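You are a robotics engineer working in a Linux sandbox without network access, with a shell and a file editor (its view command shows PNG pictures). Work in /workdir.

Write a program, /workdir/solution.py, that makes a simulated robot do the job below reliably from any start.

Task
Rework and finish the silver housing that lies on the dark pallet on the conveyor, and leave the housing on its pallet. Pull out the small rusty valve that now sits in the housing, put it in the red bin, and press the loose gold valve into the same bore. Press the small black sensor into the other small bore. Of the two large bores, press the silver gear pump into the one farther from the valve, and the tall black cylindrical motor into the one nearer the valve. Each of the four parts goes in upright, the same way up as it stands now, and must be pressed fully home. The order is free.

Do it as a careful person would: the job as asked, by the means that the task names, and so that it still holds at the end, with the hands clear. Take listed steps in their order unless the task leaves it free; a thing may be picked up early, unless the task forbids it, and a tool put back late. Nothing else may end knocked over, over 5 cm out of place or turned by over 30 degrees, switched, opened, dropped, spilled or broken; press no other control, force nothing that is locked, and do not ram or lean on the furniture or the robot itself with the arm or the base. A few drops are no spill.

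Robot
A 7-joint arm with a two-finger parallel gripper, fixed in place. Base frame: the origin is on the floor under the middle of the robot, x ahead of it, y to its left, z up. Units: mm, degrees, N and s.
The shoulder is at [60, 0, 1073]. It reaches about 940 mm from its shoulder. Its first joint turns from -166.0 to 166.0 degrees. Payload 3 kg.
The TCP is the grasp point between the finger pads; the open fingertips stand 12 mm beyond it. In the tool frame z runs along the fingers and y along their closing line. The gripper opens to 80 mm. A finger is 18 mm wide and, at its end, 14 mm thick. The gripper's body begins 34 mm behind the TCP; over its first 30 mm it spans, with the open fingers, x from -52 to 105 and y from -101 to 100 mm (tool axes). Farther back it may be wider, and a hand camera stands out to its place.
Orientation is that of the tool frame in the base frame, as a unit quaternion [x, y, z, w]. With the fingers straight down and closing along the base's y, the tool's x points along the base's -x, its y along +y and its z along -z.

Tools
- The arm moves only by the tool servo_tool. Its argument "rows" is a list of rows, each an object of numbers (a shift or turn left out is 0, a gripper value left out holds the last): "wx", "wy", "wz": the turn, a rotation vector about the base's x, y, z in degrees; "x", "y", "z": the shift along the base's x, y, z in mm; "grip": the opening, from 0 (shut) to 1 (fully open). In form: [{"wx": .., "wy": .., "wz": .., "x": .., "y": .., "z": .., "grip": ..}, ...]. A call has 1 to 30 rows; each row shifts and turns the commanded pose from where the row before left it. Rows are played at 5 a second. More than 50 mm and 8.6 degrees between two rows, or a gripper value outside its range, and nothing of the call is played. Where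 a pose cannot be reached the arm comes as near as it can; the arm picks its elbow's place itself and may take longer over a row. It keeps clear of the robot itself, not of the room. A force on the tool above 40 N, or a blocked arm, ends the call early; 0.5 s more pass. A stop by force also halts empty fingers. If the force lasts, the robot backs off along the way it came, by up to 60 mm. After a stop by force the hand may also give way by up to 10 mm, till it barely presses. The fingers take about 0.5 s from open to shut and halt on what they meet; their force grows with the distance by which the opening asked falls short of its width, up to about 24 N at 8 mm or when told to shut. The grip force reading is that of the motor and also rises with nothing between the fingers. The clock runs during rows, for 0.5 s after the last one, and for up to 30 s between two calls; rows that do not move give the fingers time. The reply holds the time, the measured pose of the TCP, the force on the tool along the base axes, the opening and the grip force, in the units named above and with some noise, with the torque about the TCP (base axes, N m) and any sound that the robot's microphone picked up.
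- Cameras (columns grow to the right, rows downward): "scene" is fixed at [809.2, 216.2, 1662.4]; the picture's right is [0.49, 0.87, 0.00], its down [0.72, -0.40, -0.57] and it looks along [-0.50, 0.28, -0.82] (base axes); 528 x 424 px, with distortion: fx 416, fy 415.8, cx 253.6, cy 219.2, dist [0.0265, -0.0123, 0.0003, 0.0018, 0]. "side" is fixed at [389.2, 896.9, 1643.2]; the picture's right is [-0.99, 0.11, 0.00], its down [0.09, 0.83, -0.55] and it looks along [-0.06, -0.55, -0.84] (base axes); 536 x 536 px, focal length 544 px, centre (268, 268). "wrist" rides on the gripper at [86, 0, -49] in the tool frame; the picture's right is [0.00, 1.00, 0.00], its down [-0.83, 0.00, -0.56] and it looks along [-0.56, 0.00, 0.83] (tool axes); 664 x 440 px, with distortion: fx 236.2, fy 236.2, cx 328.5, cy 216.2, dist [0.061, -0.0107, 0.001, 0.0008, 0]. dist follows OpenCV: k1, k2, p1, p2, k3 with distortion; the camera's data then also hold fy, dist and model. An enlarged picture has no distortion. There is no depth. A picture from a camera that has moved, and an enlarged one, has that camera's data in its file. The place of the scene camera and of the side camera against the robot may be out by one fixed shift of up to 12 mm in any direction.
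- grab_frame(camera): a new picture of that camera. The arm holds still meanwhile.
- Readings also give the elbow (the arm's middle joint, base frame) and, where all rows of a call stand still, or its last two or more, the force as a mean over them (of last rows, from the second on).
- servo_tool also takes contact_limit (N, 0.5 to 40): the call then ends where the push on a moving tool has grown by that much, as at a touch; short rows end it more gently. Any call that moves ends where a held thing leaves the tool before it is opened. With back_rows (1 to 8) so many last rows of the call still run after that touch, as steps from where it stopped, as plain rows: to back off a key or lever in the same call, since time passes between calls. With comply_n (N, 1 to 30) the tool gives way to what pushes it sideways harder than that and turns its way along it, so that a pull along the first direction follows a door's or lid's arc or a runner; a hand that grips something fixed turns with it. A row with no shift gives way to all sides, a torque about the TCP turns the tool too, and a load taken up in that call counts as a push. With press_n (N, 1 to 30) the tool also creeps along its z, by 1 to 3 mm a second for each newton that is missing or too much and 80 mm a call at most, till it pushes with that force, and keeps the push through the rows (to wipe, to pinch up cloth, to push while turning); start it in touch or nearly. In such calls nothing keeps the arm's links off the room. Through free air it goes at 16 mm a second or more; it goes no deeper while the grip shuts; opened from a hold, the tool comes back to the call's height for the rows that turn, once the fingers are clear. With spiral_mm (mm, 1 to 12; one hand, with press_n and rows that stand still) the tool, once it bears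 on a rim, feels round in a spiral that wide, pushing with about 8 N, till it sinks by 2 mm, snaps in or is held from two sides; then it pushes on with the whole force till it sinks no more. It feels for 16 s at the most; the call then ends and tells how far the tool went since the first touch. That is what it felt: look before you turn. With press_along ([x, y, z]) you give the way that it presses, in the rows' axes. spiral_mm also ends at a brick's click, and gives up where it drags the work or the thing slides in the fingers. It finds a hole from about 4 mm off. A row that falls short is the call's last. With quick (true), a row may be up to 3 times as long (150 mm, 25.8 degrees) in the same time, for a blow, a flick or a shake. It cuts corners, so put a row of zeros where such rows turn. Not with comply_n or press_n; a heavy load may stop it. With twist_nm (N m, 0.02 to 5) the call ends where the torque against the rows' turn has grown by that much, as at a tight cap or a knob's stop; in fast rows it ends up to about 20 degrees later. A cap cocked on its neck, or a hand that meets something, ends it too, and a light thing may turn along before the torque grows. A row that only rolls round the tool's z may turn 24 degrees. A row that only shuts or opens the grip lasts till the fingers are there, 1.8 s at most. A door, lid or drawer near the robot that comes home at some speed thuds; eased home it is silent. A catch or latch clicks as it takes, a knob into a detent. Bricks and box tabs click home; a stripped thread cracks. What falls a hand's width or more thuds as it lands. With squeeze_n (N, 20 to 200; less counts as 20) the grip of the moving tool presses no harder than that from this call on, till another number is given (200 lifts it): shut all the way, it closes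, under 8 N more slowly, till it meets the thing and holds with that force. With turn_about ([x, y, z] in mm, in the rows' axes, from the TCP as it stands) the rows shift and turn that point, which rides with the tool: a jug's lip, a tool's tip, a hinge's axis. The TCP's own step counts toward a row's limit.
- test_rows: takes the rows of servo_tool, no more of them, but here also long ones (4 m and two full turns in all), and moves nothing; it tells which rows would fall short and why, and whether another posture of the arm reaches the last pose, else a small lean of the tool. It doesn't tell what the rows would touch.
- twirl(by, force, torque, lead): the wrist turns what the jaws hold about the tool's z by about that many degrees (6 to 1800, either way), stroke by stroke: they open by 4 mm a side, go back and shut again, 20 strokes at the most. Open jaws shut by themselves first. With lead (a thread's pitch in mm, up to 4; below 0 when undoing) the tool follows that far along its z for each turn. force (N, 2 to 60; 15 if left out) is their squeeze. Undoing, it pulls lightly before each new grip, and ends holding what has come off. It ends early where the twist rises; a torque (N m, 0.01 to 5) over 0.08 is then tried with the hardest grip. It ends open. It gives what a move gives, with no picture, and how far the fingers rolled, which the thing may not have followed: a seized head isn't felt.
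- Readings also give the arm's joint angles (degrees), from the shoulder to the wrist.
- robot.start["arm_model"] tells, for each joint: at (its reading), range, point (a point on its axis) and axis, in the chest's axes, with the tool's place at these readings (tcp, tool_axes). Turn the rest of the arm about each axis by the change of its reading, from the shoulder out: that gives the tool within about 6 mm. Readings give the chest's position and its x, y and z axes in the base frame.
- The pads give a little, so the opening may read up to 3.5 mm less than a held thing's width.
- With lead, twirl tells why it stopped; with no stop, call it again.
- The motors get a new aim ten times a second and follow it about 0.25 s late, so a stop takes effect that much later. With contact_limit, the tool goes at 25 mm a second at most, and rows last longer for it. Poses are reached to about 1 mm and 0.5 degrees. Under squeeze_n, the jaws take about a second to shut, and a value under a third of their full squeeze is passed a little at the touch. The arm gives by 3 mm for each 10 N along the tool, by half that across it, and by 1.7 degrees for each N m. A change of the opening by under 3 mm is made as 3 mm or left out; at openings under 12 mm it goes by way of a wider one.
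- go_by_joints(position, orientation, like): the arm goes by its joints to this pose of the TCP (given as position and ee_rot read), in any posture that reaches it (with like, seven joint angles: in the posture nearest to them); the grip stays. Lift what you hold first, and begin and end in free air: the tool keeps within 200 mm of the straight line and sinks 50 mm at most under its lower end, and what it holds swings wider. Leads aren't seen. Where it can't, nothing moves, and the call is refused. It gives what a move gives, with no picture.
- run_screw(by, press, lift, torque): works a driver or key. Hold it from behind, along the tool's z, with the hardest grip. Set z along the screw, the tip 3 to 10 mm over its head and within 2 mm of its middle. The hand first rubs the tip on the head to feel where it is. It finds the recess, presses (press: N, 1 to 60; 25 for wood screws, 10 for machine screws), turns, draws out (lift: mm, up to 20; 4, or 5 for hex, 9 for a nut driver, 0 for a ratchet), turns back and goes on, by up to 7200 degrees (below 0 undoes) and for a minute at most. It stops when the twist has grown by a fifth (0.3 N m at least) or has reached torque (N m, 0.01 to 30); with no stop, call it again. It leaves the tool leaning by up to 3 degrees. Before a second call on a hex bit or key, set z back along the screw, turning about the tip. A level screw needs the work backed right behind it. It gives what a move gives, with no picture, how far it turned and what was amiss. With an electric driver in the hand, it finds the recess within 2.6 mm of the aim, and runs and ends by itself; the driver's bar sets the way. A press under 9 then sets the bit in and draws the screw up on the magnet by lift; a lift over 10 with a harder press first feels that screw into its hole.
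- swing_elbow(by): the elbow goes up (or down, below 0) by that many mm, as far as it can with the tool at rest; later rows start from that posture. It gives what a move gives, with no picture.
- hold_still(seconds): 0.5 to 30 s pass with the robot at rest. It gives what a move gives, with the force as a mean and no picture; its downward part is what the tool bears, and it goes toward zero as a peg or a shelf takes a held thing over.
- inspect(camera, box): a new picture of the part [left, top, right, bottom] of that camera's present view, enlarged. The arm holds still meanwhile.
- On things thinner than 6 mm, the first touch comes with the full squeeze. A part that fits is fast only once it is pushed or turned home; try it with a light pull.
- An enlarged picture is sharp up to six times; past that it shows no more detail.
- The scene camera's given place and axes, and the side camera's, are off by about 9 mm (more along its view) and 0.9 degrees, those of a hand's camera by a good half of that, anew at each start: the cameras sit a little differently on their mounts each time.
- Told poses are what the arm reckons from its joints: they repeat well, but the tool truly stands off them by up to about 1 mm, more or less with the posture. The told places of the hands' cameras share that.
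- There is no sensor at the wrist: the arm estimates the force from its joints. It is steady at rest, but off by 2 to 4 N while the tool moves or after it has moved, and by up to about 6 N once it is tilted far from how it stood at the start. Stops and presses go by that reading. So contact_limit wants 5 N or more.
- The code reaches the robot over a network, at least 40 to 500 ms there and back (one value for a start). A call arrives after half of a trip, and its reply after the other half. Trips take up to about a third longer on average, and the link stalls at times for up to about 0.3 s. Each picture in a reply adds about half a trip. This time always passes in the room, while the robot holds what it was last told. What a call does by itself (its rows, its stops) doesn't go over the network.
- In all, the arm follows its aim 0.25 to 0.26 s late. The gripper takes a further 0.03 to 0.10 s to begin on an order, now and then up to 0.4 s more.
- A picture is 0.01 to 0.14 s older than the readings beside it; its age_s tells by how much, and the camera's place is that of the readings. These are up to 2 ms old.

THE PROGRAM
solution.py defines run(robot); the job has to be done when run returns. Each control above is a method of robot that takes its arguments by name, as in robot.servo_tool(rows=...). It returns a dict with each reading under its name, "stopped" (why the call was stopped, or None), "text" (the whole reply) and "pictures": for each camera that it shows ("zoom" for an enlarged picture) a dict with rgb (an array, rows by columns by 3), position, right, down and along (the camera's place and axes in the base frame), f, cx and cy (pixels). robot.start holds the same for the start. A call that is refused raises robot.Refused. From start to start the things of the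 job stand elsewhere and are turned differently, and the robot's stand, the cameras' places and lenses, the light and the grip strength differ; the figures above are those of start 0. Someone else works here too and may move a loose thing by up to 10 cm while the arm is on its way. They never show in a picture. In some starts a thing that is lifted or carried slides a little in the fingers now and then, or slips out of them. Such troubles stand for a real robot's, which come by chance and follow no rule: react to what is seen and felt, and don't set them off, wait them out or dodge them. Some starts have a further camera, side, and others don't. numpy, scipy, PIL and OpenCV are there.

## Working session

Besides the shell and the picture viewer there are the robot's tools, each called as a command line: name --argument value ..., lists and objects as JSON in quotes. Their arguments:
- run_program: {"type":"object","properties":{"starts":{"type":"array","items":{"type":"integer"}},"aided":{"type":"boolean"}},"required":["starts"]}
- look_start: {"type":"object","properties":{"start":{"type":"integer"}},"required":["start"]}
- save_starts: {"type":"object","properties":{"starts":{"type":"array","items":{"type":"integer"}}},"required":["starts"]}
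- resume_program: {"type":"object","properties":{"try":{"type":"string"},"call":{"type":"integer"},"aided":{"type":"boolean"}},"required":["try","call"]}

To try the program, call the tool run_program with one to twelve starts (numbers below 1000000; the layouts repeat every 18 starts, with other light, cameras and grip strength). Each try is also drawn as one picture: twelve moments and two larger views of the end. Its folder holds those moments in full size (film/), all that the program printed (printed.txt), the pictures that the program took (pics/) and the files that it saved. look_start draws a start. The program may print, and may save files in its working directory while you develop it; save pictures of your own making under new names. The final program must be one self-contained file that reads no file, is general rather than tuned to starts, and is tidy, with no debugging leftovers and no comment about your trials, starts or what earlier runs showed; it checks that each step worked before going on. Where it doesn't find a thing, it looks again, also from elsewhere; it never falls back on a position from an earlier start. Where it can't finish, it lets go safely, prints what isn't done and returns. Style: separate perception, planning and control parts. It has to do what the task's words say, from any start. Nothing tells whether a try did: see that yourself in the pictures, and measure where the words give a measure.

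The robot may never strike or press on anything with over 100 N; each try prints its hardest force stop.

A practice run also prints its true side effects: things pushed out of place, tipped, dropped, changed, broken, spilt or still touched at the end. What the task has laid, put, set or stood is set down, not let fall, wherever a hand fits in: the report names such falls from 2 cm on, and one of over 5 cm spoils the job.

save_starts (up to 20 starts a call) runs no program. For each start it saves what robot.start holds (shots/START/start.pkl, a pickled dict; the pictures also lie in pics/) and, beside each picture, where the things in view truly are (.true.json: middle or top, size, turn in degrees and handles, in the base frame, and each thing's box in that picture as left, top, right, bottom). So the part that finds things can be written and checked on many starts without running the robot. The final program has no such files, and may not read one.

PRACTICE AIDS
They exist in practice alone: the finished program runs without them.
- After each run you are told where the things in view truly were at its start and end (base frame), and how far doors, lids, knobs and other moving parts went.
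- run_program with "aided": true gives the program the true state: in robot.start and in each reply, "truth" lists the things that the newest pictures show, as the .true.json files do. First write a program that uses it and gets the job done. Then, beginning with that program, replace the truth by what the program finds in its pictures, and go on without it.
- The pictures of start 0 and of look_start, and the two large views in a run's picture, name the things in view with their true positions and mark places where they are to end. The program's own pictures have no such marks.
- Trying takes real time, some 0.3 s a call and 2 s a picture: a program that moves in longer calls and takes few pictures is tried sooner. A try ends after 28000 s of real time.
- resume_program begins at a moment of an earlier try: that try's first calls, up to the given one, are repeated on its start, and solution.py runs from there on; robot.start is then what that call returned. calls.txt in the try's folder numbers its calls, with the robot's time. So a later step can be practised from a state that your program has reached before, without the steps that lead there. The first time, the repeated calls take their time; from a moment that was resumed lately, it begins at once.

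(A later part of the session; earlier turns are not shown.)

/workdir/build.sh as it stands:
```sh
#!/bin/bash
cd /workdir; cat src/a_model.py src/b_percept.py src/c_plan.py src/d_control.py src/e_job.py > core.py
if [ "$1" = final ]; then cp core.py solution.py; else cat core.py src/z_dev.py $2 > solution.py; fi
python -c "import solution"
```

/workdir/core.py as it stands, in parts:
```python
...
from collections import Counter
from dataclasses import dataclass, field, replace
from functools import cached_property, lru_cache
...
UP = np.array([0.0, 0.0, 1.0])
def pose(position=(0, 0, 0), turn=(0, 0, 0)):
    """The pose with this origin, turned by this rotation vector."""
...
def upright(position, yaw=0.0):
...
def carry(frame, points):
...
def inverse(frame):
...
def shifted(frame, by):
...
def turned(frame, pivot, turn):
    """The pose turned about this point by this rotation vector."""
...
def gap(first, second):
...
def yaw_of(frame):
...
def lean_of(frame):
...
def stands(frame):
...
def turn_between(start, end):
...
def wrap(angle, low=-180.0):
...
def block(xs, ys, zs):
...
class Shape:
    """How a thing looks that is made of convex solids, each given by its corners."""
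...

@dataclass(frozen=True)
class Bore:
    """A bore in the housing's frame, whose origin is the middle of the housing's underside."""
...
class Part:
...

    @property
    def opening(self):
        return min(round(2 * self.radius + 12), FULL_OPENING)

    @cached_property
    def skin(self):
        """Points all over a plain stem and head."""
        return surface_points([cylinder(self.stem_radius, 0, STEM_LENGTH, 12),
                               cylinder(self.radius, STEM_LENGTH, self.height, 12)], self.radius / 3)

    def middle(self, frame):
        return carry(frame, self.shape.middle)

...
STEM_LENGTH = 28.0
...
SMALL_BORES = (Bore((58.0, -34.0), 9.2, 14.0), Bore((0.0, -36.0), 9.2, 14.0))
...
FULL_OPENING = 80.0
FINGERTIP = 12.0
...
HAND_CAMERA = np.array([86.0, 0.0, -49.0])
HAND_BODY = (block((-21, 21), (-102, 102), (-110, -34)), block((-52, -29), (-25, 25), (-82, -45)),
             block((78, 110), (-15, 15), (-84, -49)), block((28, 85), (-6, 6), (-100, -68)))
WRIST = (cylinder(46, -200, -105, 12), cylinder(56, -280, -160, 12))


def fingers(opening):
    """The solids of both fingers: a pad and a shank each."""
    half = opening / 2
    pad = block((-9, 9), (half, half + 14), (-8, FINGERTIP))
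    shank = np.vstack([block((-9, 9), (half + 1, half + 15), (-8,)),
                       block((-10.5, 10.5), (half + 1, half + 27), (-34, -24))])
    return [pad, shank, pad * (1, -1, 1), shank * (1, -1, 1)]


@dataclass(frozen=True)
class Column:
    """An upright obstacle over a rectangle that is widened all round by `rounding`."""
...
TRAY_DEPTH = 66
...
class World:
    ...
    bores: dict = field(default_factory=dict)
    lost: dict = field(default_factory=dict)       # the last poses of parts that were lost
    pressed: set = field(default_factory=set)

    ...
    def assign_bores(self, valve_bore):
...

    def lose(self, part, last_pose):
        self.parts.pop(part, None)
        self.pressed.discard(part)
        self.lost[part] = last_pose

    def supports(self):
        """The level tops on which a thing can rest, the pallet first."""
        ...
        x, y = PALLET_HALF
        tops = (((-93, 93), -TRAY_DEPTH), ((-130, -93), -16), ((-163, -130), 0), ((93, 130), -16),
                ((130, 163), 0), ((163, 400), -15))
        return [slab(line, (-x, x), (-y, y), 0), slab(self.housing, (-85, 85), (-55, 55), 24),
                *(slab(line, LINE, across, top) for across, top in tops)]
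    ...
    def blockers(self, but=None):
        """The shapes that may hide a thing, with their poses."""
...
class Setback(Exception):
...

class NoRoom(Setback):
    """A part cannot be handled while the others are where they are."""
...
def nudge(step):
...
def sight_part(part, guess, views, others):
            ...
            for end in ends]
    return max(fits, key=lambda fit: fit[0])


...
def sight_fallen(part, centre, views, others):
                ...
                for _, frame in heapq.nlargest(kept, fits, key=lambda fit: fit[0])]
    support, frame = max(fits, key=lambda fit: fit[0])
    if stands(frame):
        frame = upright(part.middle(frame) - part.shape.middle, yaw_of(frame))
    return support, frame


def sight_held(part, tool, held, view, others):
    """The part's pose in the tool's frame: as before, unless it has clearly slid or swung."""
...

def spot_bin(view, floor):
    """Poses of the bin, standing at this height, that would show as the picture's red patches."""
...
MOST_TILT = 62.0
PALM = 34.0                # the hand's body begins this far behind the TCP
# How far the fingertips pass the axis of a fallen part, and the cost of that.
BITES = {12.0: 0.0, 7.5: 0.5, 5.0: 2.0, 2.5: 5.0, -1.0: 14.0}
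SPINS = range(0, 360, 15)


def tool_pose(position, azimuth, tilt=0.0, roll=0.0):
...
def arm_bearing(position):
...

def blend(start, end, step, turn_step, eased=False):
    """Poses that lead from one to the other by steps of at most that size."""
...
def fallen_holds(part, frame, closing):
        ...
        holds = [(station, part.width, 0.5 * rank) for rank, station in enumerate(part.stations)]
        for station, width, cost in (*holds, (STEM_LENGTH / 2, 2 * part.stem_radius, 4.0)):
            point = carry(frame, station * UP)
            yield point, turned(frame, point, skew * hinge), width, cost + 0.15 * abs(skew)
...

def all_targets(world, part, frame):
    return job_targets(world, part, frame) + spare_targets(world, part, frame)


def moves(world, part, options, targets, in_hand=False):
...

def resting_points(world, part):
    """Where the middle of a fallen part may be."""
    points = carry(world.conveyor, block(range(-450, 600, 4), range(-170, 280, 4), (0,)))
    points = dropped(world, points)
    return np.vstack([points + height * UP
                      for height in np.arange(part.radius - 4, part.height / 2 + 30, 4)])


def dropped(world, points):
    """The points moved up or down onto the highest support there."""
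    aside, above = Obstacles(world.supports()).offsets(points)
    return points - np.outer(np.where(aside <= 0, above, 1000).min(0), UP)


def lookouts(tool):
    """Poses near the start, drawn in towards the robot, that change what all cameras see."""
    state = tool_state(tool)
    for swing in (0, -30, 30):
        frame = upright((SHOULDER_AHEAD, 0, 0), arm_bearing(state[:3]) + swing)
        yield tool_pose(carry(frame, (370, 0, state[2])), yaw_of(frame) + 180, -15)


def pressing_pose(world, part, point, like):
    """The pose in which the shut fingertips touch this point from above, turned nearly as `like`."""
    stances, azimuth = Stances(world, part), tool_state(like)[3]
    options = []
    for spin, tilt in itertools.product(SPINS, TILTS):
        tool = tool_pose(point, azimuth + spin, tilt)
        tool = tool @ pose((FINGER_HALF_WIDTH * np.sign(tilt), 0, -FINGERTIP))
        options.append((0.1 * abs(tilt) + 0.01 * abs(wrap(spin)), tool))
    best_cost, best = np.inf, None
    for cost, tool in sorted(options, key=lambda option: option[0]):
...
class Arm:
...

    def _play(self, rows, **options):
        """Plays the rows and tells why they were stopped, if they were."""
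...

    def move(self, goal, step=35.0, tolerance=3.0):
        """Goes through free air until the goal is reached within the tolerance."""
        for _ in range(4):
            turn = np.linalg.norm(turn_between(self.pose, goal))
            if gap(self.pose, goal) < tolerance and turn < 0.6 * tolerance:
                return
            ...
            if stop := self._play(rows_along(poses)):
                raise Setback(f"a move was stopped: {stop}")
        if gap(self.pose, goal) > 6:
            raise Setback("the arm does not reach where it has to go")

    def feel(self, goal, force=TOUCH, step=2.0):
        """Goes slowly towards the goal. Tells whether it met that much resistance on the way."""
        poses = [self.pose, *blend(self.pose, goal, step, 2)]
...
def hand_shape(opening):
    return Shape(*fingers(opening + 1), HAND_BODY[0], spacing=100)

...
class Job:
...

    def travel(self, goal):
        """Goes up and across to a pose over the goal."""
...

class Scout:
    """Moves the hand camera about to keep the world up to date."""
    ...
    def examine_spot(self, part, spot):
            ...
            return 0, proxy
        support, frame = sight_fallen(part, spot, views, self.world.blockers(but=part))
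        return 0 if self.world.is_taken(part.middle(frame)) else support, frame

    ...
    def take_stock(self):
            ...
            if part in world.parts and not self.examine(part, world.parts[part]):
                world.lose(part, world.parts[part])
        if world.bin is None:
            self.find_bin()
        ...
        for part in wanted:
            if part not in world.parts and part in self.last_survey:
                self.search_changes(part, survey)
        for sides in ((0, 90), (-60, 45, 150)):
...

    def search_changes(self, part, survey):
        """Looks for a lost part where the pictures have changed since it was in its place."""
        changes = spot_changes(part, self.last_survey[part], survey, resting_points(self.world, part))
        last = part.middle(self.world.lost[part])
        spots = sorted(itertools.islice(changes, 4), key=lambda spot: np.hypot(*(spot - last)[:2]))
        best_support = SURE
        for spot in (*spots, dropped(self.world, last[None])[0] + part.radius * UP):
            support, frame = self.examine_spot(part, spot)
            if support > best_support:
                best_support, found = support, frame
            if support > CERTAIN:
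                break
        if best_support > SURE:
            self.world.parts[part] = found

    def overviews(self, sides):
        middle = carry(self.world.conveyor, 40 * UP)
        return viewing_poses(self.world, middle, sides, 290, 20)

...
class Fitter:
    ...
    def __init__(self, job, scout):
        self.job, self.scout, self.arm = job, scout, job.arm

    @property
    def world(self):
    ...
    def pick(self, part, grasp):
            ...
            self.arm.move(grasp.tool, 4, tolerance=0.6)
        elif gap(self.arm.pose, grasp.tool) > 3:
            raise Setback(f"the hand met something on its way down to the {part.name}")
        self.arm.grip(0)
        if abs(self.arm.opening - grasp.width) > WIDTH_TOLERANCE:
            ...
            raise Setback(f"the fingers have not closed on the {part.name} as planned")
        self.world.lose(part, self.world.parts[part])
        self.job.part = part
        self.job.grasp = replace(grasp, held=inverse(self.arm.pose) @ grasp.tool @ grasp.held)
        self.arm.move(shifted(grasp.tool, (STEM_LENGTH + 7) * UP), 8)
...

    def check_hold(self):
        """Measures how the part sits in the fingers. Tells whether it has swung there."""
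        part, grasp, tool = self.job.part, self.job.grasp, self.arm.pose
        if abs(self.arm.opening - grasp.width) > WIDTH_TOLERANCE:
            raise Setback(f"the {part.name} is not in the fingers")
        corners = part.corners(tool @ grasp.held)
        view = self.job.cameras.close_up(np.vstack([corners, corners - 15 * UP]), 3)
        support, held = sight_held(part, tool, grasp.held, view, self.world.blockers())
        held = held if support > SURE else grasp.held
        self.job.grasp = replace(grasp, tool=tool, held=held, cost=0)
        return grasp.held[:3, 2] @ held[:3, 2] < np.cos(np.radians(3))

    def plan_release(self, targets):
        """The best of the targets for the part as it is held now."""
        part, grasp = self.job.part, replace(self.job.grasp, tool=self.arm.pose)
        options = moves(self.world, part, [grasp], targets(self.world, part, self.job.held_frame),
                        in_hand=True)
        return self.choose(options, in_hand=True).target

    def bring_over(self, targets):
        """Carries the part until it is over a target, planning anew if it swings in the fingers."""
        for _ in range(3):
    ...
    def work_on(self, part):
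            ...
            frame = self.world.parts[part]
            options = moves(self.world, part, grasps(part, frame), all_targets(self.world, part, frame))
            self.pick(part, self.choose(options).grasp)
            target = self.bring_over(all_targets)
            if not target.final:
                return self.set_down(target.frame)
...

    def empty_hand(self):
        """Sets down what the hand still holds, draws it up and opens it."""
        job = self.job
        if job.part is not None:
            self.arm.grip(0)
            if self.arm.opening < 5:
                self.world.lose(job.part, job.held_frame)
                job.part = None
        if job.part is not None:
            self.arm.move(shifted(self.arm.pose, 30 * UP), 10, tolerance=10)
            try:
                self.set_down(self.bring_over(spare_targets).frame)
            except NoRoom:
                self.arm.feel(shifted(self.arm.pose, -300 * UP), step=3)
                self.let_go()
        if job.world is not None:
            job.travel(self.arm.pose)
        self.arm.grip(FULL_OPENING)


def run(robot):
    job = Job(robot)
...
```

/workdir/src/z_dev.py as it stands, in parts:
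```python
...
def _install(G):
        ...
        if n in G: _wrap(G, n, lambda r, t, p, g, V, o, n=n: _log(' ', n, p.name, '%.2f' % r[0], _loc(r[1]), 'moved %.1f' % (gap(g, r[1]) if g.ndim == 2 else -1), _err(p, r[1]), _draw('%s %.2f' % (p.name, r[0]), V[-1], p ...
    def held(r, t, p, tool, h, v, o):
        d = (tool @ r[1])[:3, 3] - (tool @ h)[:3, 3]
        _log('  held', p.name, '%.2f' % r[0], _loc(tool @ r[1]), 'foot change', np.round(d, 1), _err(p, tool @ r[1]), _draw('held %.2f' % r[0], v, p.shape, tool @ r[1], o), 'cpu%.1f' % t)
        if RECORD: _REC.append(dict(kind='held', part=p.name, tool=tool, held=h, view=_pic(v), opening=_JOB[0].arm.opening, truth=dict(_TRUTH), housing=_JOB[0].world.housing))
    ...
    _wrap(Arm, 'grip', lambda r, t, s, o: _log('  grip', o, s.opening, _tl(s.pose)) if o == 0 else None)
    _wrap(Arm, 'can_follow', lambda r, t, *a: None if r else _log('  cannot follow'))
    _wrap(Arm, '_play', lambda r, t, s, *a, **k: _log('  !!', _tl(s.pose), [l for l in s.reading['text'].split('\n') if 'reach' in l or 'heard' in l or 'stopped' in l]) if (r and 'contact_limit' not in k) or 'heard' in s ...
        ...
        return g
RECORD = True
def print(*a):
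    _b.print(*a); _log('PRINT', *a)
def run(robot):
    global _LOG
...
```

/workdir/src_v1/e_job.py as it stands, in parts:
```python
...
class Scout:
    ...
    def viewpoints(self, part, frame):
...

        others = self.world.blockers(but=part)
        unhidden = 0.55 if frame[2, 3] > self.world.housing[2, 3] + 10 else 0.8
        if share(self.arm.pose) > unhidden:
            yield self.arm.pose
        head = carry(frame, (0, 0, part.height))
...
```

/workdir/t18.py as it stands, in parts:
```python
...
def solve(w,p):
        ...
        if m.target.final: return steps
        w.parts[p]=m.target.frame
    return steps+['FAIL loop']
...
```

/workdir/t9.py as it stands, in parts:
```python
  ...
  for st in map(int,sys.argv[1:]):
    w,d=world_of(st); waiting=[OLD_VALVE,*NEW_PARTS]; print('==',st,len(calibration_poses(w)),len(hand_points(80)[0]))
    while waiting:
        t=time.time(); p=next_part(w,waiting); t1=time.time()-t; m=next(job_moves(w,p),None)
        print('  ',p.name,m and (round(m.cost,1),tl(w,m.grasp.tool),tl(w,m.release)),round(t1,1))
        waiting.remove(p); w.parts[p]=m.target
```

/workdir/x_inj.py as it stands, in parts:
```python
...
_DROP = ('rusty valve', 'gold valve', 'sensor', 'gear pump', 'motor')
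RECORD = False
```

resume_program --try "runs/016_start20" --call 475 --aided true

```text
start 20: the program ran to its end; ended at 1017 s after 4 calls; force stops 0; side effects: valve u3 was not pressed home; picture: runs/017_start20/film.png
truly, at the start (base frame, mm): rusty valve with a torn seal middle [413.0, 472.0, 919.0], turned -45.0 degrees; red reject bin middle [682.0, 251.0, 849.0], turned 61.0 degrees; non-return valve middle [520.0, 548.0, 897.0], turned -45.0 degrees; valve bore of housing four four one six top [413.0, 472.0, 898.0], turned -45.0 degrees; clutch sensor middle [484.0, 608.0, 902.0], turned 169.0 degrees; sensor bore of housing four four one six top [371.0, 512.0, 898.0], turned -45.0 degrees; gear pump middle [272.0, 527.0, 917.0], turned -45.0 degrees; pump bore of housing four four one six top [368.0, 573.0, 898.0], turned -45.0 degrees; pump motor middle [408.0, 663.0, 939.0], turned -45.0 degrees; motor bore of housing four four one six top [433.0, 525.0, 898.0], turned -45.0 degrees; valve-fitted housing middle [396.0, 537.0, 901.0], turned -45.0 degrees; hanging air screwdriver four middle [710.0, 407.0, 1352.0], slid to -0.0 (shut 0.0, open 200.0); workpiece pallet middle [396.0, 537.0, 874.0], turned -45.0 degrees
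truly, at the end (base frame, mm): rusty valve with a torn seal middle [697.0, 209.0, 823.0], turned -158.0 degrees; red reject bin middle [682.0, 250.0, 849.0], turned 61.0 degrees; non-return valve middle [496.0, 415.0, 819.0], turned 8.0 degrees; valve bore of housing four four one six top [413.0, 472.0, 898.0], turned -45.0 degrees; clutch sensor middle [369.0, 513.0, 924.0], turned -118.0 degrees; sensor bore of housing four four one six top [370.0, 512.0, 898.0], turned -45.0 degrees; gear pump middle [272.0, 527.0, 917.0], turned -45.0 degrees; pump bore of housing four four one six top [368.0, 573.0, 898.0], turned -45.0 degrees; pump motor middle [408.0, 663.0, 939.0], turned -45.0 degrees; motor bore of housing four four one six top [433.0, 525.0, 898.0], turned -45.0 degrees; valve-fitted housing middle [396.0, 537.0, 901.0], turned -45.0 degrees; workpiece pallet middle [396.0, 537.0, 874.0], turned -45.0 degrees; hanging air screwdriver four middle [710.0, 407.0, 1352.0], slid to -0.0 (shut 0.0, open 200.0); grease cartridge middle [368.0, 933.0, 965.0], turned -45.0 degrees
truly, parts that move: hanging air screwdriver four slides from 0 (shut) to 200 (open) mm: -0 at the start, -0 to -0 on the way, -0 at the end; greasing station start button slides from 0 (shut) to 4 (open) mm: -0 at the start, -0 to -0 on the way, -0 at the end
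start [161. -64. -88. 103. -22.  71. -76.] [ 355.  -15. 1212.] [ 376.  511. 1082.  331.  -44.    0.] 1001.7
would fall short: row 8 (row 8: joint 1 at its end (1 is at the shoulder); short by 2.0 mm and 14.0 degrees; another posture of the arm reaches the last pose)
gbj [-19.  48.  86. 102.  -5.  71. -86.] [ 314.    0. 1278.] [ 377.  511. 1112.  331.  -43.    0.] 1008.6
time_s: 1008.6
position: [376.8, 510.9, 1112.2]
ee_rot: [0.9, -0.231, -0.358, -0.092]
wrist_force: [0.9, -1.3, -1.1]
ft_torque: [-0.06, -0.22, 0.01]
width: 40.2
grasp_force: 0.0
joint angles: [-18.8, 48.5, 85.6, 101.5, -5.2, 71.3, -86.1]
elbow: [314.1, 0.1, 1278.0]
chest position: [-0.1, -0.1, 1073.1]
chest axes: [[1.0, -0.0001, 0.0], [0.0001, 1.0, 0.0], [0.0, 0.0, 1.0]]
moved [  1.  16.  64. 104. -16.  70.  24.] [ 183.   75. 1366.] [ 377.  511. 1101.  225.   -0.    0.] 1016.8
```

```bash
cd /workdir && cat > x_hand.py <<'E'


def _run(robot):
    job = Job(robot); scout = Scout(job); fitter = Fitter(job, scout); arm = job.arm
    scout.find_housing(); w = job.world; w.assign_bores(SMALL_BORES[0]); fitter.feel_height()
    L = w.conveyor; loc = lambda: np.round(carry(inverse(L), arm.pose[:3, 3]), 1)
    P = lambda x, y, z, az: tool_pose(carry(L, (x, y, z)), az)
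    job.travel(P(150, 0, 60, 315)); arm.grip(0)
    arm.move(P(150, 0, -10, 315), 15, 0.6); arm.feel(P(120, 0, -10, 315), 6, 1); _b.print('edge', loc())
    for d in (14, 18, 22, 26, 30, 34, 40, 46, 52, 58):
        arm.move(P(119 + d, 0, -20, 315), 10, 0.6); hit = arm.feel(P(119 + d, 0, -53, 315), 6, 1); _b.print('x', d, hit, loc())
    for az in (225, 135):
      if az == 135:
        arm.move(P(260, 0, 0, 225), 10, 2); arm.move(P(260, 0, 0, 135), 10, 2)
        arm.move(P(260, 0, -25, 135), 10, 0.6); hit = arm.feel(P(260, 0, -53, 135), 6, 1); _b.print('rails', hit, loc())
        for d in (115, 105, 95):
            arm.move(P(119 + d, 0, -25, az), 10, 0.6); hit = arm.feel(P(119 + d, 0, -53, az), 6, 1); _b.print('cam', d, hit, loc())
        continue
      arm.move(P(177, 0, 20, 315), 10, 2); arm.move(P(230, 0, 20, 315), 10, 2); arm.move(P(230, 0, 20, az), 10, 2)
      for d in (106, 102, 98, 94, 90, 86):
        arm.move(P(119 + d, 0, -20, az), 10, 0.6); hit = arm.feel(P(119 + d, 0, -53, az), 6, 1); _b.print('y', az, d, hit, loc())
      arm.move(P(260, 0, 0, az), 10, 2)
    arm.move(shifted(arm.pose, 100 * UP))
E
./build.sh dev x_hand.py
```

```text
(no output)
```

run_program --starts '[5]' --aided true

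```text
start 5: the program ran to its end; ended at 241 s after 111 calls; force stops 0; side effects: none; picture: runs/018_start5/film.png
truly, at the start (base frame, mm): rusty valve with a torn seal middle [342.0, 472.0, 919.0], turned -45.0 degrees; red reject bin middle [676.0, 193.0, 849.0], turned 46.0 degrees; non-return valve middle [449.0, 548.0, 897.0], turned -45.0 degrees; valve bore of housing four four one six top [342.0, 472.0, 898.0], turned -45.0 degrees; clutch sensor middle [399.0, 598.0, 902.0], turned -45.0 degrees; sensor bore of housing four four one six top [300.0, 512.0, 898.0], turned -45.0 degrees; gear pump middle [201.0, 527.0, 917.0], turned -45.0 degrees; pump bore of housing four four one six top [297.0, 573.0, 898.0], turned -45.0 degrees; pump motor middle [354.0, 653.0, 939.0], turned -130.0 degrees; motor bore of housing four four one six top [363.0, 526.0, 898.0], turned -45.0 degrees; valve-fitted housing middle [325.0, 538.0, 901.0], turned -45.0 degrees; workpiece pallet middle [325.0, 538.0, 874.0], turned -45.0 degrees
truly, at the end (base frame, mm): rusty valve with a torn seal middle [342.0, 473.0, 919.0], turned -45.0 degrees; red reject bin middle [676.0, 193.0, 849.0], turned 46.0 degrees; non-return valve middle [449.0, 548.0, 897.0], turned -45.0 degrees; valve bore of housing four four one six top [342.0, 473.0, 898.0], turned -45.0 degrees; clutch sensor middle [399.0, 598.0, 902.0], turned -45.0 degrees; sensor bore of housing four four one six top [300.0, 512.0, 898.0], turned -45.0 degrees; gear pump middle [201.0, 527.0, 917.0], turned -45.0 degrees; pump bore of housing four four one six top [297.0, 573.0, 898.0], turned -45.0 degrees; pump motor middle [354.0, 653.0, 939.0], turned -130.0 degrees; motor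 bore of housing four four one six top [363.0, 526.0, 898.0], turned -45.0 degrees; valve-fitted housing middle [325.0, 538.0, 901.0], turned -45.0 degrees; workpiece pallet middle [325.0, 538.0, 874.0], turned -45.0 degrees
truly, parts that move: hanging air screwdriver four slides from 0 (shut) to 200 (open) mm: -0 at the start, -0 to -0 on the way, -0 at the end
edge [130.   -0.4  -9.7]
x 14 True [132.4   0.8 -23.5]
x 18 True [136.9   0.5 -23.1]
x 22 True [140.9   0.1 -33.3]
x 26 True [145.5   0.3 -33.3]
x 30 True [148.6   0.4 -33.6]
x 34 True [153.1   0.4 -33.1]
x 40 True [158.9   0.8 -45.2]
x 46 True [165.   -0.5 -45.3]
x 52 True [171.    0.6 -45.3]
x 58 False [177.5  -0.  -53.7]
y 225 106 False [225.1   0.4 -53.6]
y 225 102 True [221.2  -0.5 -48.6]
y 225 98 True [217.3   0.1 -39.2]
y 225 94 True [213.   -0.2 -34.5]
y 225 90 True [208.2   0.8 -35.7]
y 225 86 True [205.3   0.8 -34.6]
rails False [260.4   0.2 -53.3]
cam 115 False [233.8   0.6 -53.7]
cam 105 False [223.7   0.6 -53.4]
cam 95 True [213.6   0.3 -49.9]
```

```bash
cd /workdir && python - <<'E'
from edit import *
between(A,'HAND_BODY = (','WRIST = (','''PALM = 34.0                # the hand's body begins this far behind the TCP
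HAND_BODY = (np.vstack([block((-33, 33), (-95, 95), (-PALM,)),
                        block((-33, 33), (-102, 102), (-110, -44))]),
             block((-53, -29), (-25, 25), (-82, -45)), block((78, 108), (-15, 15), (-84, -49)),
             block((28, 85), (-6, 6), (-100, -68)))
''')
between(A,'def fingers(opening):','@dataclass(frozen=True)\nclass Column','''def fingers(opening):
    """The solids of both fingers: a pad, a shank and a slide each."""
    half = opening / 2
    pad = block((-9, 9), (half, half + 14), (-8, FINGERTIP))
    shank = np.vstack([block((-9, 9), (half + 1, half + 15), (-8,)),
                       block((-10.5, 10.5), (half + 1, half + 27), (-PALM, -24))])
    slide = block((-19, 19), (half + 1, half + 27), (-PALM, -23))
    return [solid * (1, side, 1) for solid in (pad, shank, slide) for side in (1, -1)]


''')
sub(C,"PALM = 34.0                # the hand's body begins this far behind the TCP\n","")
sub(A,'''(((-93, 93), -TRAY_DEPTH), ((-130, -93), -16), ((-163, -130), 0), ((93, 130), -16),
                ((130, 163), 0), ((163, 400), -15))''','''(((-95, 95), -TRAY_DEPTH), ((-130, -95), -16), ((-163, -130), 0), ((95, 130), -16),
                ((130, 163), 0), ((163, 400), -17))''')
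sub(A,'(-85, 85), (-55, 55), 24)','(-85, 85), (-55, 55), 22)')
sub(A,'''    lost: dict = field(default_factory=dict)       # the last poses of parts that were lost
''','''    last_rest: dict = field(default_factory=dict)      # of the parts that are held or lost
''')
sub(A,'''    def lose(self, part, last_pose):
        self.parts.pop(part, None)
        self.pressed.discard(part)
        self.lost[part] = last_pose
''','''    def remove(self, part):
        self.last_rest[part] = self.parts.pop(part)
        self.pressed.discard(part)
''')
sub(D,'return Shape(*fingers(opening + 1), HAND_BODY[0], spacing=100)','return Shape(*fingers(opening + 1)[:4], HAND_BODY[0] * (0.65, 1, 1), spacing=100)')

# ---- perception
between(B,'def sight_held(','def spot_bin(','''def sight_held(part, tool, held, view, others, most_swing):
    """The part's pose in the tool's frame: as before, unless it has clearly slid or swung."""
    def refined(guess):
        frame, _ = fit_edges(
            part.shape, [view],
            lambda step: (tool @ nudge(step) @ guess @ upright((0, 0, 0), step[6]), None), spread,
            others)
        return edge_support(part.shape, frame, [view], others)[0], inverse(tool) @ frame

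    play = most_swing / 12
    spread = np.array([0.3 * play, 0.3, 0.3 * play, 0.2, 0.5 * play, 0.2, 5])
    pinch = carry(held, -held[:3, 2] @ held[:3, 3] * UP)
    frames = [tool @ turned(held, pinch, (0, swing, 0))
              for swing in np.arange(-most_swing, most_swing + 1, 1.5)]
    across = np.cross(tool[:3, 1], UP)
    slides = np.array([down * UP + aside * across for down in np.arange(-26, 7, 0.75)
                       for aside in np.arange(1 - play, play)])
    moved = refined(inverse(tool) @ best_guess(part.shape, frames, slides, [view], others))
    support, _ = refined(held)
    return moved if moved[0] > support + 0.1 else (support, held)


''')
sub(B,'''    support, frame = max(fits, key=lambda fit: fit[0])
    if stands(frame):
        frame = upright(part.middle(frame) - part.shape.middle, yaw_of(frame))
    return support, frame
''','''    return max(fits, key=lambda fit: fit[0])
''')

# ---- planning
sub(C,'''        for station, width, cost in (*holds, (STEM_LENGTH / 2, 2 * part.stem_radius, 4.0)):
''','''        holds += [(14, 2 * part.stem_radius, 4.0), (5, 2 * part.stem_radius, 6.0)]
        for station, width, cost in holds:
''')
between(C,'def resting_points(','def lookouts(','''def resting_points(world, part):
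    """Where the middle of a fallen part may be."""
    points = carry(world.conveyor, block(range(-450, 600, 4), range(-160, 280, 4), (0,)))
    points[:, 2] -= heights_over_ground(world, points)
    return np.vstack([points + height * UP
                      for height in np.arange(part.radius - 4, part.height / 2 + 30, 4)])


def heights_over_ground(world, points):
    aside, above = Obstacles(world.supports()).offsets(points)
    return np.where(aside <= 0.5, above, np.inf).min(0)


def settled(world, part, frame):
    """The pose made level and set on its support, if it is nearly so."""
    if stands(frame):
        frame = upright(part.middle(frame) - part.shape.middle, yaw_of(frame))
    if abs(lean_of(frame) - 88) < 10:
        lowest = carry(frame, part.stations[0] * UP) - part.width / 2 * UP
    else:
        lowest = min(part.corners(frame), key=lambda corner: corner[2])
    hover = heights_over_ground(world, lowest[None])[0]
    return shifted(frame, -hover * UP) if abs(hover) < 4.5 else frame


def rest_pose(world):
    """A pose well clear of everything, where the arm can change its posture."""
    return tool_pose(carry(world.conveyor, (0, -170, 300)), yaw_of(world.conveyor) + 270)


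''')
sub(C,'''def all_targets(world, part, frame):
    return job_targets(world, part, frame) + spare_targets(world, part, frame)
''','''def all_targets(world, part, frame):
    targets = job_targets(world, part, frame)
    return targets if stands(frame) else targets + spare_targets(world, part, frame)
''')
sub(C,'def blend(start','''def alike(tool, other):
    return gap(tool, other) < 12 and np.linalg.norm(turn_between(tool, other)) < 12


def blend(start''')

# ---- control
sub(D,'''    def move(self, goal, step''','''    @property
    def twisted(self):
        """Whether the shoulder has turned far away from where the hand is."""
        return abs(wrap(self.reading["joint angles"][0] - arm_bearing(self.pose[:3, 3]))) > 75

    def untwist(self, goal):
        """Goes by the joints to this pose in free air, in a posture like that at the start."""
        self.reading = self.robot.go_by_joints(
            position=goal[:3, 3].tolist(), like=list(self.robot.start["joint angles"]),
            orientation=Rotation.from_matrix(goal[:3, :3]).as_quat().tolist())

    def move(self, goal, step''')
sub(D,'''                raise Setback(f"a move was stopped: {stop}")
        if gap(self.pose, goal) > 6:
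            raise Setback("the arm does not reach where it has to go")
''','''                raise Setback(f"a move was stopped: {stop}")
            if "out of reach" in self.reading["text"]:
                break
        if gap(self.pose, goal) > max(6, tolerance) or self.turn_to(goal) > max(6, tolerance):
            raise OutOfReach("the arm does not reach where it has to go")
''')
sub(D,'''            turn = np.linalg.norm(turn_between(self.pose, goal))
            if gap(self.pose, goal) < tolerance and turn < 0.6 * tolerance:''','''            if gap(self.pose, goal) < tolerance and self.turn_to(goal) < 0.6 * tolerance:''')
sub(D,'''    def _play(self''','''    def turn_to(self, goal):
        return np.linalg.norm(turn_between(self.pose, goal))

    def _play(self''')
sub(A,'''class NoRoom(Setback):''','''class OutOfReach(Setback):
    """The arm does not get somewhere from its present posture."""


class NoRoom(Setback):''')

# ---- job
between(E,'    def travel(self, goal):','class Scout:','''    def follow_route(self, goal):
        load = None if self.part is None else self.part.corners(self.grasp.held)
        for waypoint in route(self.world, self.arm.pose, goal, load):
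            self.arm.move(waypoint, 35 if load is None else 22)

    def untwist(self):
        """Withdraws the hand as far as the arm can, and there gives the arm a fresh posture."""
        rest = rest_pose(self.world)
        with suppress(OutOfReach):
            self.follow_route(shifted(self.arm.pose, rest[:3, 3] - self.arm.pose[:3, 3]))
        self.arm.untwist(rest)

    def travel(self, goal):
        """Goes up and across to a pose over the goal."""
        try:
            self.follow_route(goal)
        except OutOfReach:
            self.untwist()
            self.follow_route(goal)


''')
sub(A,'from dataclasses','from contextlib import suppress\nfrom dataclasses')
sub(E,'''        support, frame = sight_fallen(part, spot, views, self.world.blockers(but=part))
''','''        others = self.world.blockers(but=part)
        _, frame = sight_fallen(part, spot, views, others)
        support, frame = sight_part(part, settled(self.world, part, frame), views, others)
''')
sub(E,'world.lose(part, world.parts[part])\n        if world.bin','world.remove(part)\n        if world.bin')
between(E,'    def search_changes(self','    def overviews','''    def search_changes(self, part, survey):
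        """Looks for a lost part where the pictures have changed since it was in its place."""
        world = self.world
        last = part.middle(world.last_rest[part])
        changes = spot_changes(part, self.last_survey[part], survey, resting_points(world, part))
        spots = sorted(itertools.islice(changes, 5),
                       key=lambda spot: np.linalg.norm((spot - last)[:2]) < part.radius + 8)
        best_support = SURE
        for spot in (*spots, last):
            support, frame = self.examine_spot(part, spot)
            if support > best_support:
                best_support, found = support, frame
            if support > CERTAIN:
                break
        if best_support > SURE:
            world.parts[part] = found

''')
sub(E,'''            if part not in world.parts and part in self.last_survey:
''','''            if part not in world.parts and part in self.last_survey:
''')
sub(E,'''        self.job, self.scout, self.arm = job, scout, job.arm
''','''        self.job, self.scout, self.arm = job, scout, job.arm
        self.blocked = []          # poses that the hand has failed to get down to
''')
sub(E,'''        elif gap(self.arm.pose, grasp.tool) > 3:
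''','''        elif gap(self.arm.pose, grasp.tool) > 3:
            self.blocked.append(grasp.tool)
''')
sub(E,'''        self.world.lose(part, self.world.parts[part])
        self.job.part = part''','''        self.world.remove(part)
        self.job.part = part''')
between(E,'    def check_hold(self):','    def plan_release','''    def check_hold(self):
        """Measures how the part sits in the fingers. Tells whether it has swung there."""
        part, grasp, tool = self.job.part, self.job.grasp, self.arm.pose
        if not self.holds():
            raise Setback(f"the {part.name} is not in the fingers")
        held = grasp.held
        for most_swing in (12, 60):
            corners = np.vstack([part.corners(tool @ pose(turn=(0, swing, 0)) @ grasp.held)
                                 for swing in (12 - most_swing, 0, most_swing - 12)])
            view = self.job.cameras.close_up(np.vstack([corners, corners - 15 * UP]), 3)
            support, seen = sight_held(part, tool, grasp.held, view, self.world.blockers(), most_swing)
            if support > SURE:
                held = seen
                break
        self.job.grasp = replace(grasp, tool=tool, held=held, cost=0)
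        return grasp.held[:3, 2] @ held[:3, 2] < np.cos(np.radians(3))

    def holds(self):
        return abs(self.arm.opening - self.job.grasp.width) < WIDTH_TOLERANCE

''')
sub(E,'''            self.world.lose(part, self.world.parts[part])

    def work_on''','''            self.world.remove(part)

    def work_on''')
sub(E,'''            options = moves(self.world, part, grasps(part, frame), all_targets(self.world, part, frame))
            self.pick(part, self.choose(options).grasp)
            target = self.bring_over(all_targets)
''','''            untried = [grasp for grasp in grasps(part, frame)
                       if not any(alike(grasp.tool, tool) for tool in self.blocked)]
            options = moves(self.world, part, untried, all_targets(self.world, part, frame))
            self.pick(part, self.choose(options).grasp)
            target = self.bring_over(all_targets)
''')
between(E,'    def empty_hand(self):','def run(robot)','''    def empty_hand(self):
        """Sets down what the hand still holds, draws it up and opens it."""
        job = self.job
        if job.part is not None:
            self.arm.grip(0)
        if job.part is not None and self.holds():
            with suppress(NoRoom):
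                self.arm.move(shifted(self.arm.pose, 30 * UP), 10, tolerance=10)
                self.set_down(self.bring_over(spare_targets).frame)
        if job.part is not None and self.arm.opening > 5:
            self.arm.feel(shifted(self.arm.pose, -300 * UP), step=3)
            self.arm.grip(min(self.arm.opening + 12, FULL_OPENING))
        job.part = None
        if job.world is not None:
            job.travel(self.arm.pose)
            if self.arm.twisted:
                job.untwist()
        self.arm.grip(FULL_OPENING)


''')
s=open('src/z_dev.py').read()
s=s.replace("def held(r, t, p, tool, h, v, o):","def held(r, t, p, tool, h, v, o, ms):").replace("_log('  held', p.name,","_log('  held', ms, p.name,")
s=s.replace("    _wrap(Arm, 'can_follow'","    _wrap(Arm, 'untwist', lambda r, t, s, g: _log('UNTWISTED', s.reading['joint angles']), lambda s, g: _log('untwist from', s.reading['joint angles'], _tl(s.pose)))\n    _wrap(Arm, 'can_follow'")
open('src/z_dev.py','w').write(s)
s=open('x_inj.py').read().replace('RECORD = False','RECORD = True'); open('x_inj.py','w').write(s)
s=open('t9.py').read().replace("m=next(job_moves(w,p),None)","m=next(moves(w,p,grasps(p,w.parts[p]),job_targets(w,p,w.parts[p])),None)").replace("w.parts[p]=m.target","w.parts[p]=m.target.frame").replace(",len(hand_points(80)[0])",",len(survey_poses(w))").replace("print('  ',p.name,m and (round(m.cost,1),tl(w,m.grasp.tool),tl(w,m.release)),round(t1,1))","print('  ',p.name,m and '%.1f t%.0f/%.0f'%(m.cost,tool_state(m.grasp.tool)[4],tool_state(m.release)[4]),end='')").replace("print('==',st","print('\\n==',st").replace("len(survey_poses(w)))","len(survey_poses(w)),end='')")
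open('t9.py','w').write(s)
E
./build.sh dev x_inj.py; export OMP_NUM_THREADS=1; python t9.py $(seq 0 17)
```

```text
== 0 7 5   rusty valve 0.7 t-0/-0   gold valve 0.2 t-0/-0   sensor 2.5 t-30/-30   gear pump 0.0 t-0/-0   motor 0.0 t-0/-0
== 1 6 5   rusty valve 0.8 t-0/-0   gold valve 0.2 t-0/-0   sensor 0.4 t-0/-0   gear pump 0.1 t-0/-0   motor 1.3 t-20/-20
== 2 7 5   rusty valve 0.7 t-0/-0   gold valve 0.2 t-0/-0   sensor 1.3 t-10/-10   gear pump 0.0 t-0/-0   motor 0.0 t-0/-0
== 3 7 5   rusty valve 0.8 t-0/-0   gold valve 0.2 t-0/-0   sensor 6.1 t-40/-40   gear pump 0.1 t-0/-0   motor 0.0 t-0/-0
== 4 7 5   rusty valve 0.8 t-0/-0   gold valve 0.2 t-0/-0   sensor 8.0 t-30/-30   gear pump 0.0 t-0/-0   motor 0.0 t-0/-0
== 5 7 5   rusty valve 0.8 t-0/-0   gold valve 0.2 t-0/-0   sensor 3.3 t-30/-30   gear pump 0.0 t-0/-0   motor 0.0 t-0/-0
== 6 7 5   rusty valve 0.9 t-0/-0   gold valve 0.2 t-0/-0   sensor 0.5 t-0/-0   gear pump 0.0 t-0/-0   motor 0.0 t-0/-0
== 7 7 5   rusty valve 1.5 t-10/-10   gold valve 0.2 t-0/-0   sensor 1.1 t-10/-10   gear pump 0.0 t-0/-0   motor 0.0 t-0/-0
== 8 7 5   rusty valve 3.7 t-0/-0   gold valve 0.2 t-0/-0   sensor 6.1 t-30/-30   gear pump 0.1 t-0/-0   motor 0.0 t-0/-0
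== 9 7 5   rusty valve 0.7 t-0/-0   gold valve 0.2 t-0/-0   sensor 1.1 t10/10   gear pump 0.0 t-0/-0   motor 0.0 t-0/-0
== 10 7 5   rusty valve 0.7 t-0/-0   gold valve 0.2 t-0/-0   sensor 0.1 t-0/-0   gear pump 0.0 t-0/-0   motor 0.0 t-0/-0
== 11 6 5   rusty valve 0.9 t-0/-0   gold valve 0.2 t-0/-0   sensor 0.4 t-0/-0   gear pump 0.1 t-0/-0   motor 0.6 t-10/-10
== 12 7 5   rusty valve 1.5 t-10/-10   gold valve 0.2 t-0/-0   sensor 1.9 t-20/-20   gear pump 0.0 t-0/-0   motor 0.0 t-0/-0
== 13 6 5   rusty valve 0.5 t-0/-0   gold valve 0.2 t-0/-0   sensor 2.5 t-30/-30   gear pump 0.0 t-0/-0   motor 1.3 t-20/-20
== 14 7 5   rusty valve 1.4 t-0/-0   gold valve 0.5 t-0/-0   sensor 0.6 t-0/-0   gear pump 0.1 t-0/-0   motor 0.6 t-10/-10
== 15 6 5   rusty valve 2.2 t-10/-10   gold valve 0.2 t-0/-0   sensor 0.0 t-0/-0   gear pump 0.0 t-0/-0   motor 1.3 t-20/-20
== 16 7 5   rusty valve 1.3 t-10/-10   gold valve 0.2 t-0/-0   sensor 1.9 t-20/-20   gear pump 0.1 t-0/-0   motor 0.0 t-0/-0
== 17 6 5   rusty valve 0.7 t-0/-0   gold valve 0.2 t-0/-0   sensor 2.4 t-30/-30   gear pump 0.1 t-0/-0   motor 0.6 t-10/-10
```

```bash
cd /workdir && ls && cat build.sh && wc -l src/*.py && cat x_inj.py
```

```text
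__pycache__
build.sh
cal.py
core.py
devlib.py
drops.py
dv.py
edit.py
ev.sh
exp1.py
exp2.py
exp3.py
exp4.py
exp5.py
exp6.py
exp7.py
fallen0.pkl
fallen1.pkl
layouts.py
m.txt
mont.py
p.txt
pics
runs
s.txt
shots
solution.py
src
src_v1
start0
synth.pkl
t10.py
t11.py
t12.py
t13.py
t14.py
t15.py
t16.py
t17.py
t18.py
t2.py
t3.py
t4.py
t5.py
t6.py
t7.py
t8.py
t9.py
t_model.py
view
x_drop.py
x_hand.py
x_inj.py
x_post.py
x_probe.py
#!/bin/bash
cd /workdir; cat src/a_model.py src/b_percept.py src/c_plan.py src/d_control.py src/e_job.py > core.py
if [ "$1" = final ]; then cp core.py solution.py; else cat core.py src/z_dev.py $2 > solution.py; fi
python -c "import solution"
  447 src/a_model.py
  425 src/b_percept.py
  516 src/c_plan.py
  122 src/d_control.py
  514 src/e_job.py
   79 src/z_dev.py
 2103 total


# practice only: opens the fingers during the first carry of each part, to exercise the recovery
_plain_travel = Job.travel
def _travel(self, goal):
    part = self.part
    if part is None or part in self.__dict__.setdefault('_dropped', set()) or part.name not in _DROP:
        return _plain_travel(self, goal)
    self._dropped.add(part); arm = self.arm
    rng = np.random.default_rng(int(self.cameras.first['scene']['rgb'].sum()) + len(self._dropped))
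    legs = route(self.world, arm.pose, goal, part.corners(self.grasp.held))
    arm.move(legs[0], 22)
    rows = rows_along([arm.pose, *blend(arm.pose, legs[-1], 22, 7.5, eased=True)])[:30]
    k = int(rng.integers(len(rows) // 4, max(len(rows) * 3 // 4, len(rows) // 4 + 1))); rows[k]['grip'] = min(1, (part.width + 8) / 80)
    arm._play(rows[:k + 3]); _log('INJECTED', part.name, _tl(arm.pose))
    arm.move(shifted(arm.pose, 40 * UP))
    raise Setback('injected drop of the ' + part.name)
Job.travel = _travel
_DROP = ('rusty valve', 'gold valve', 'sensor', 'gear pump', 'motor')
RECORD = True
```

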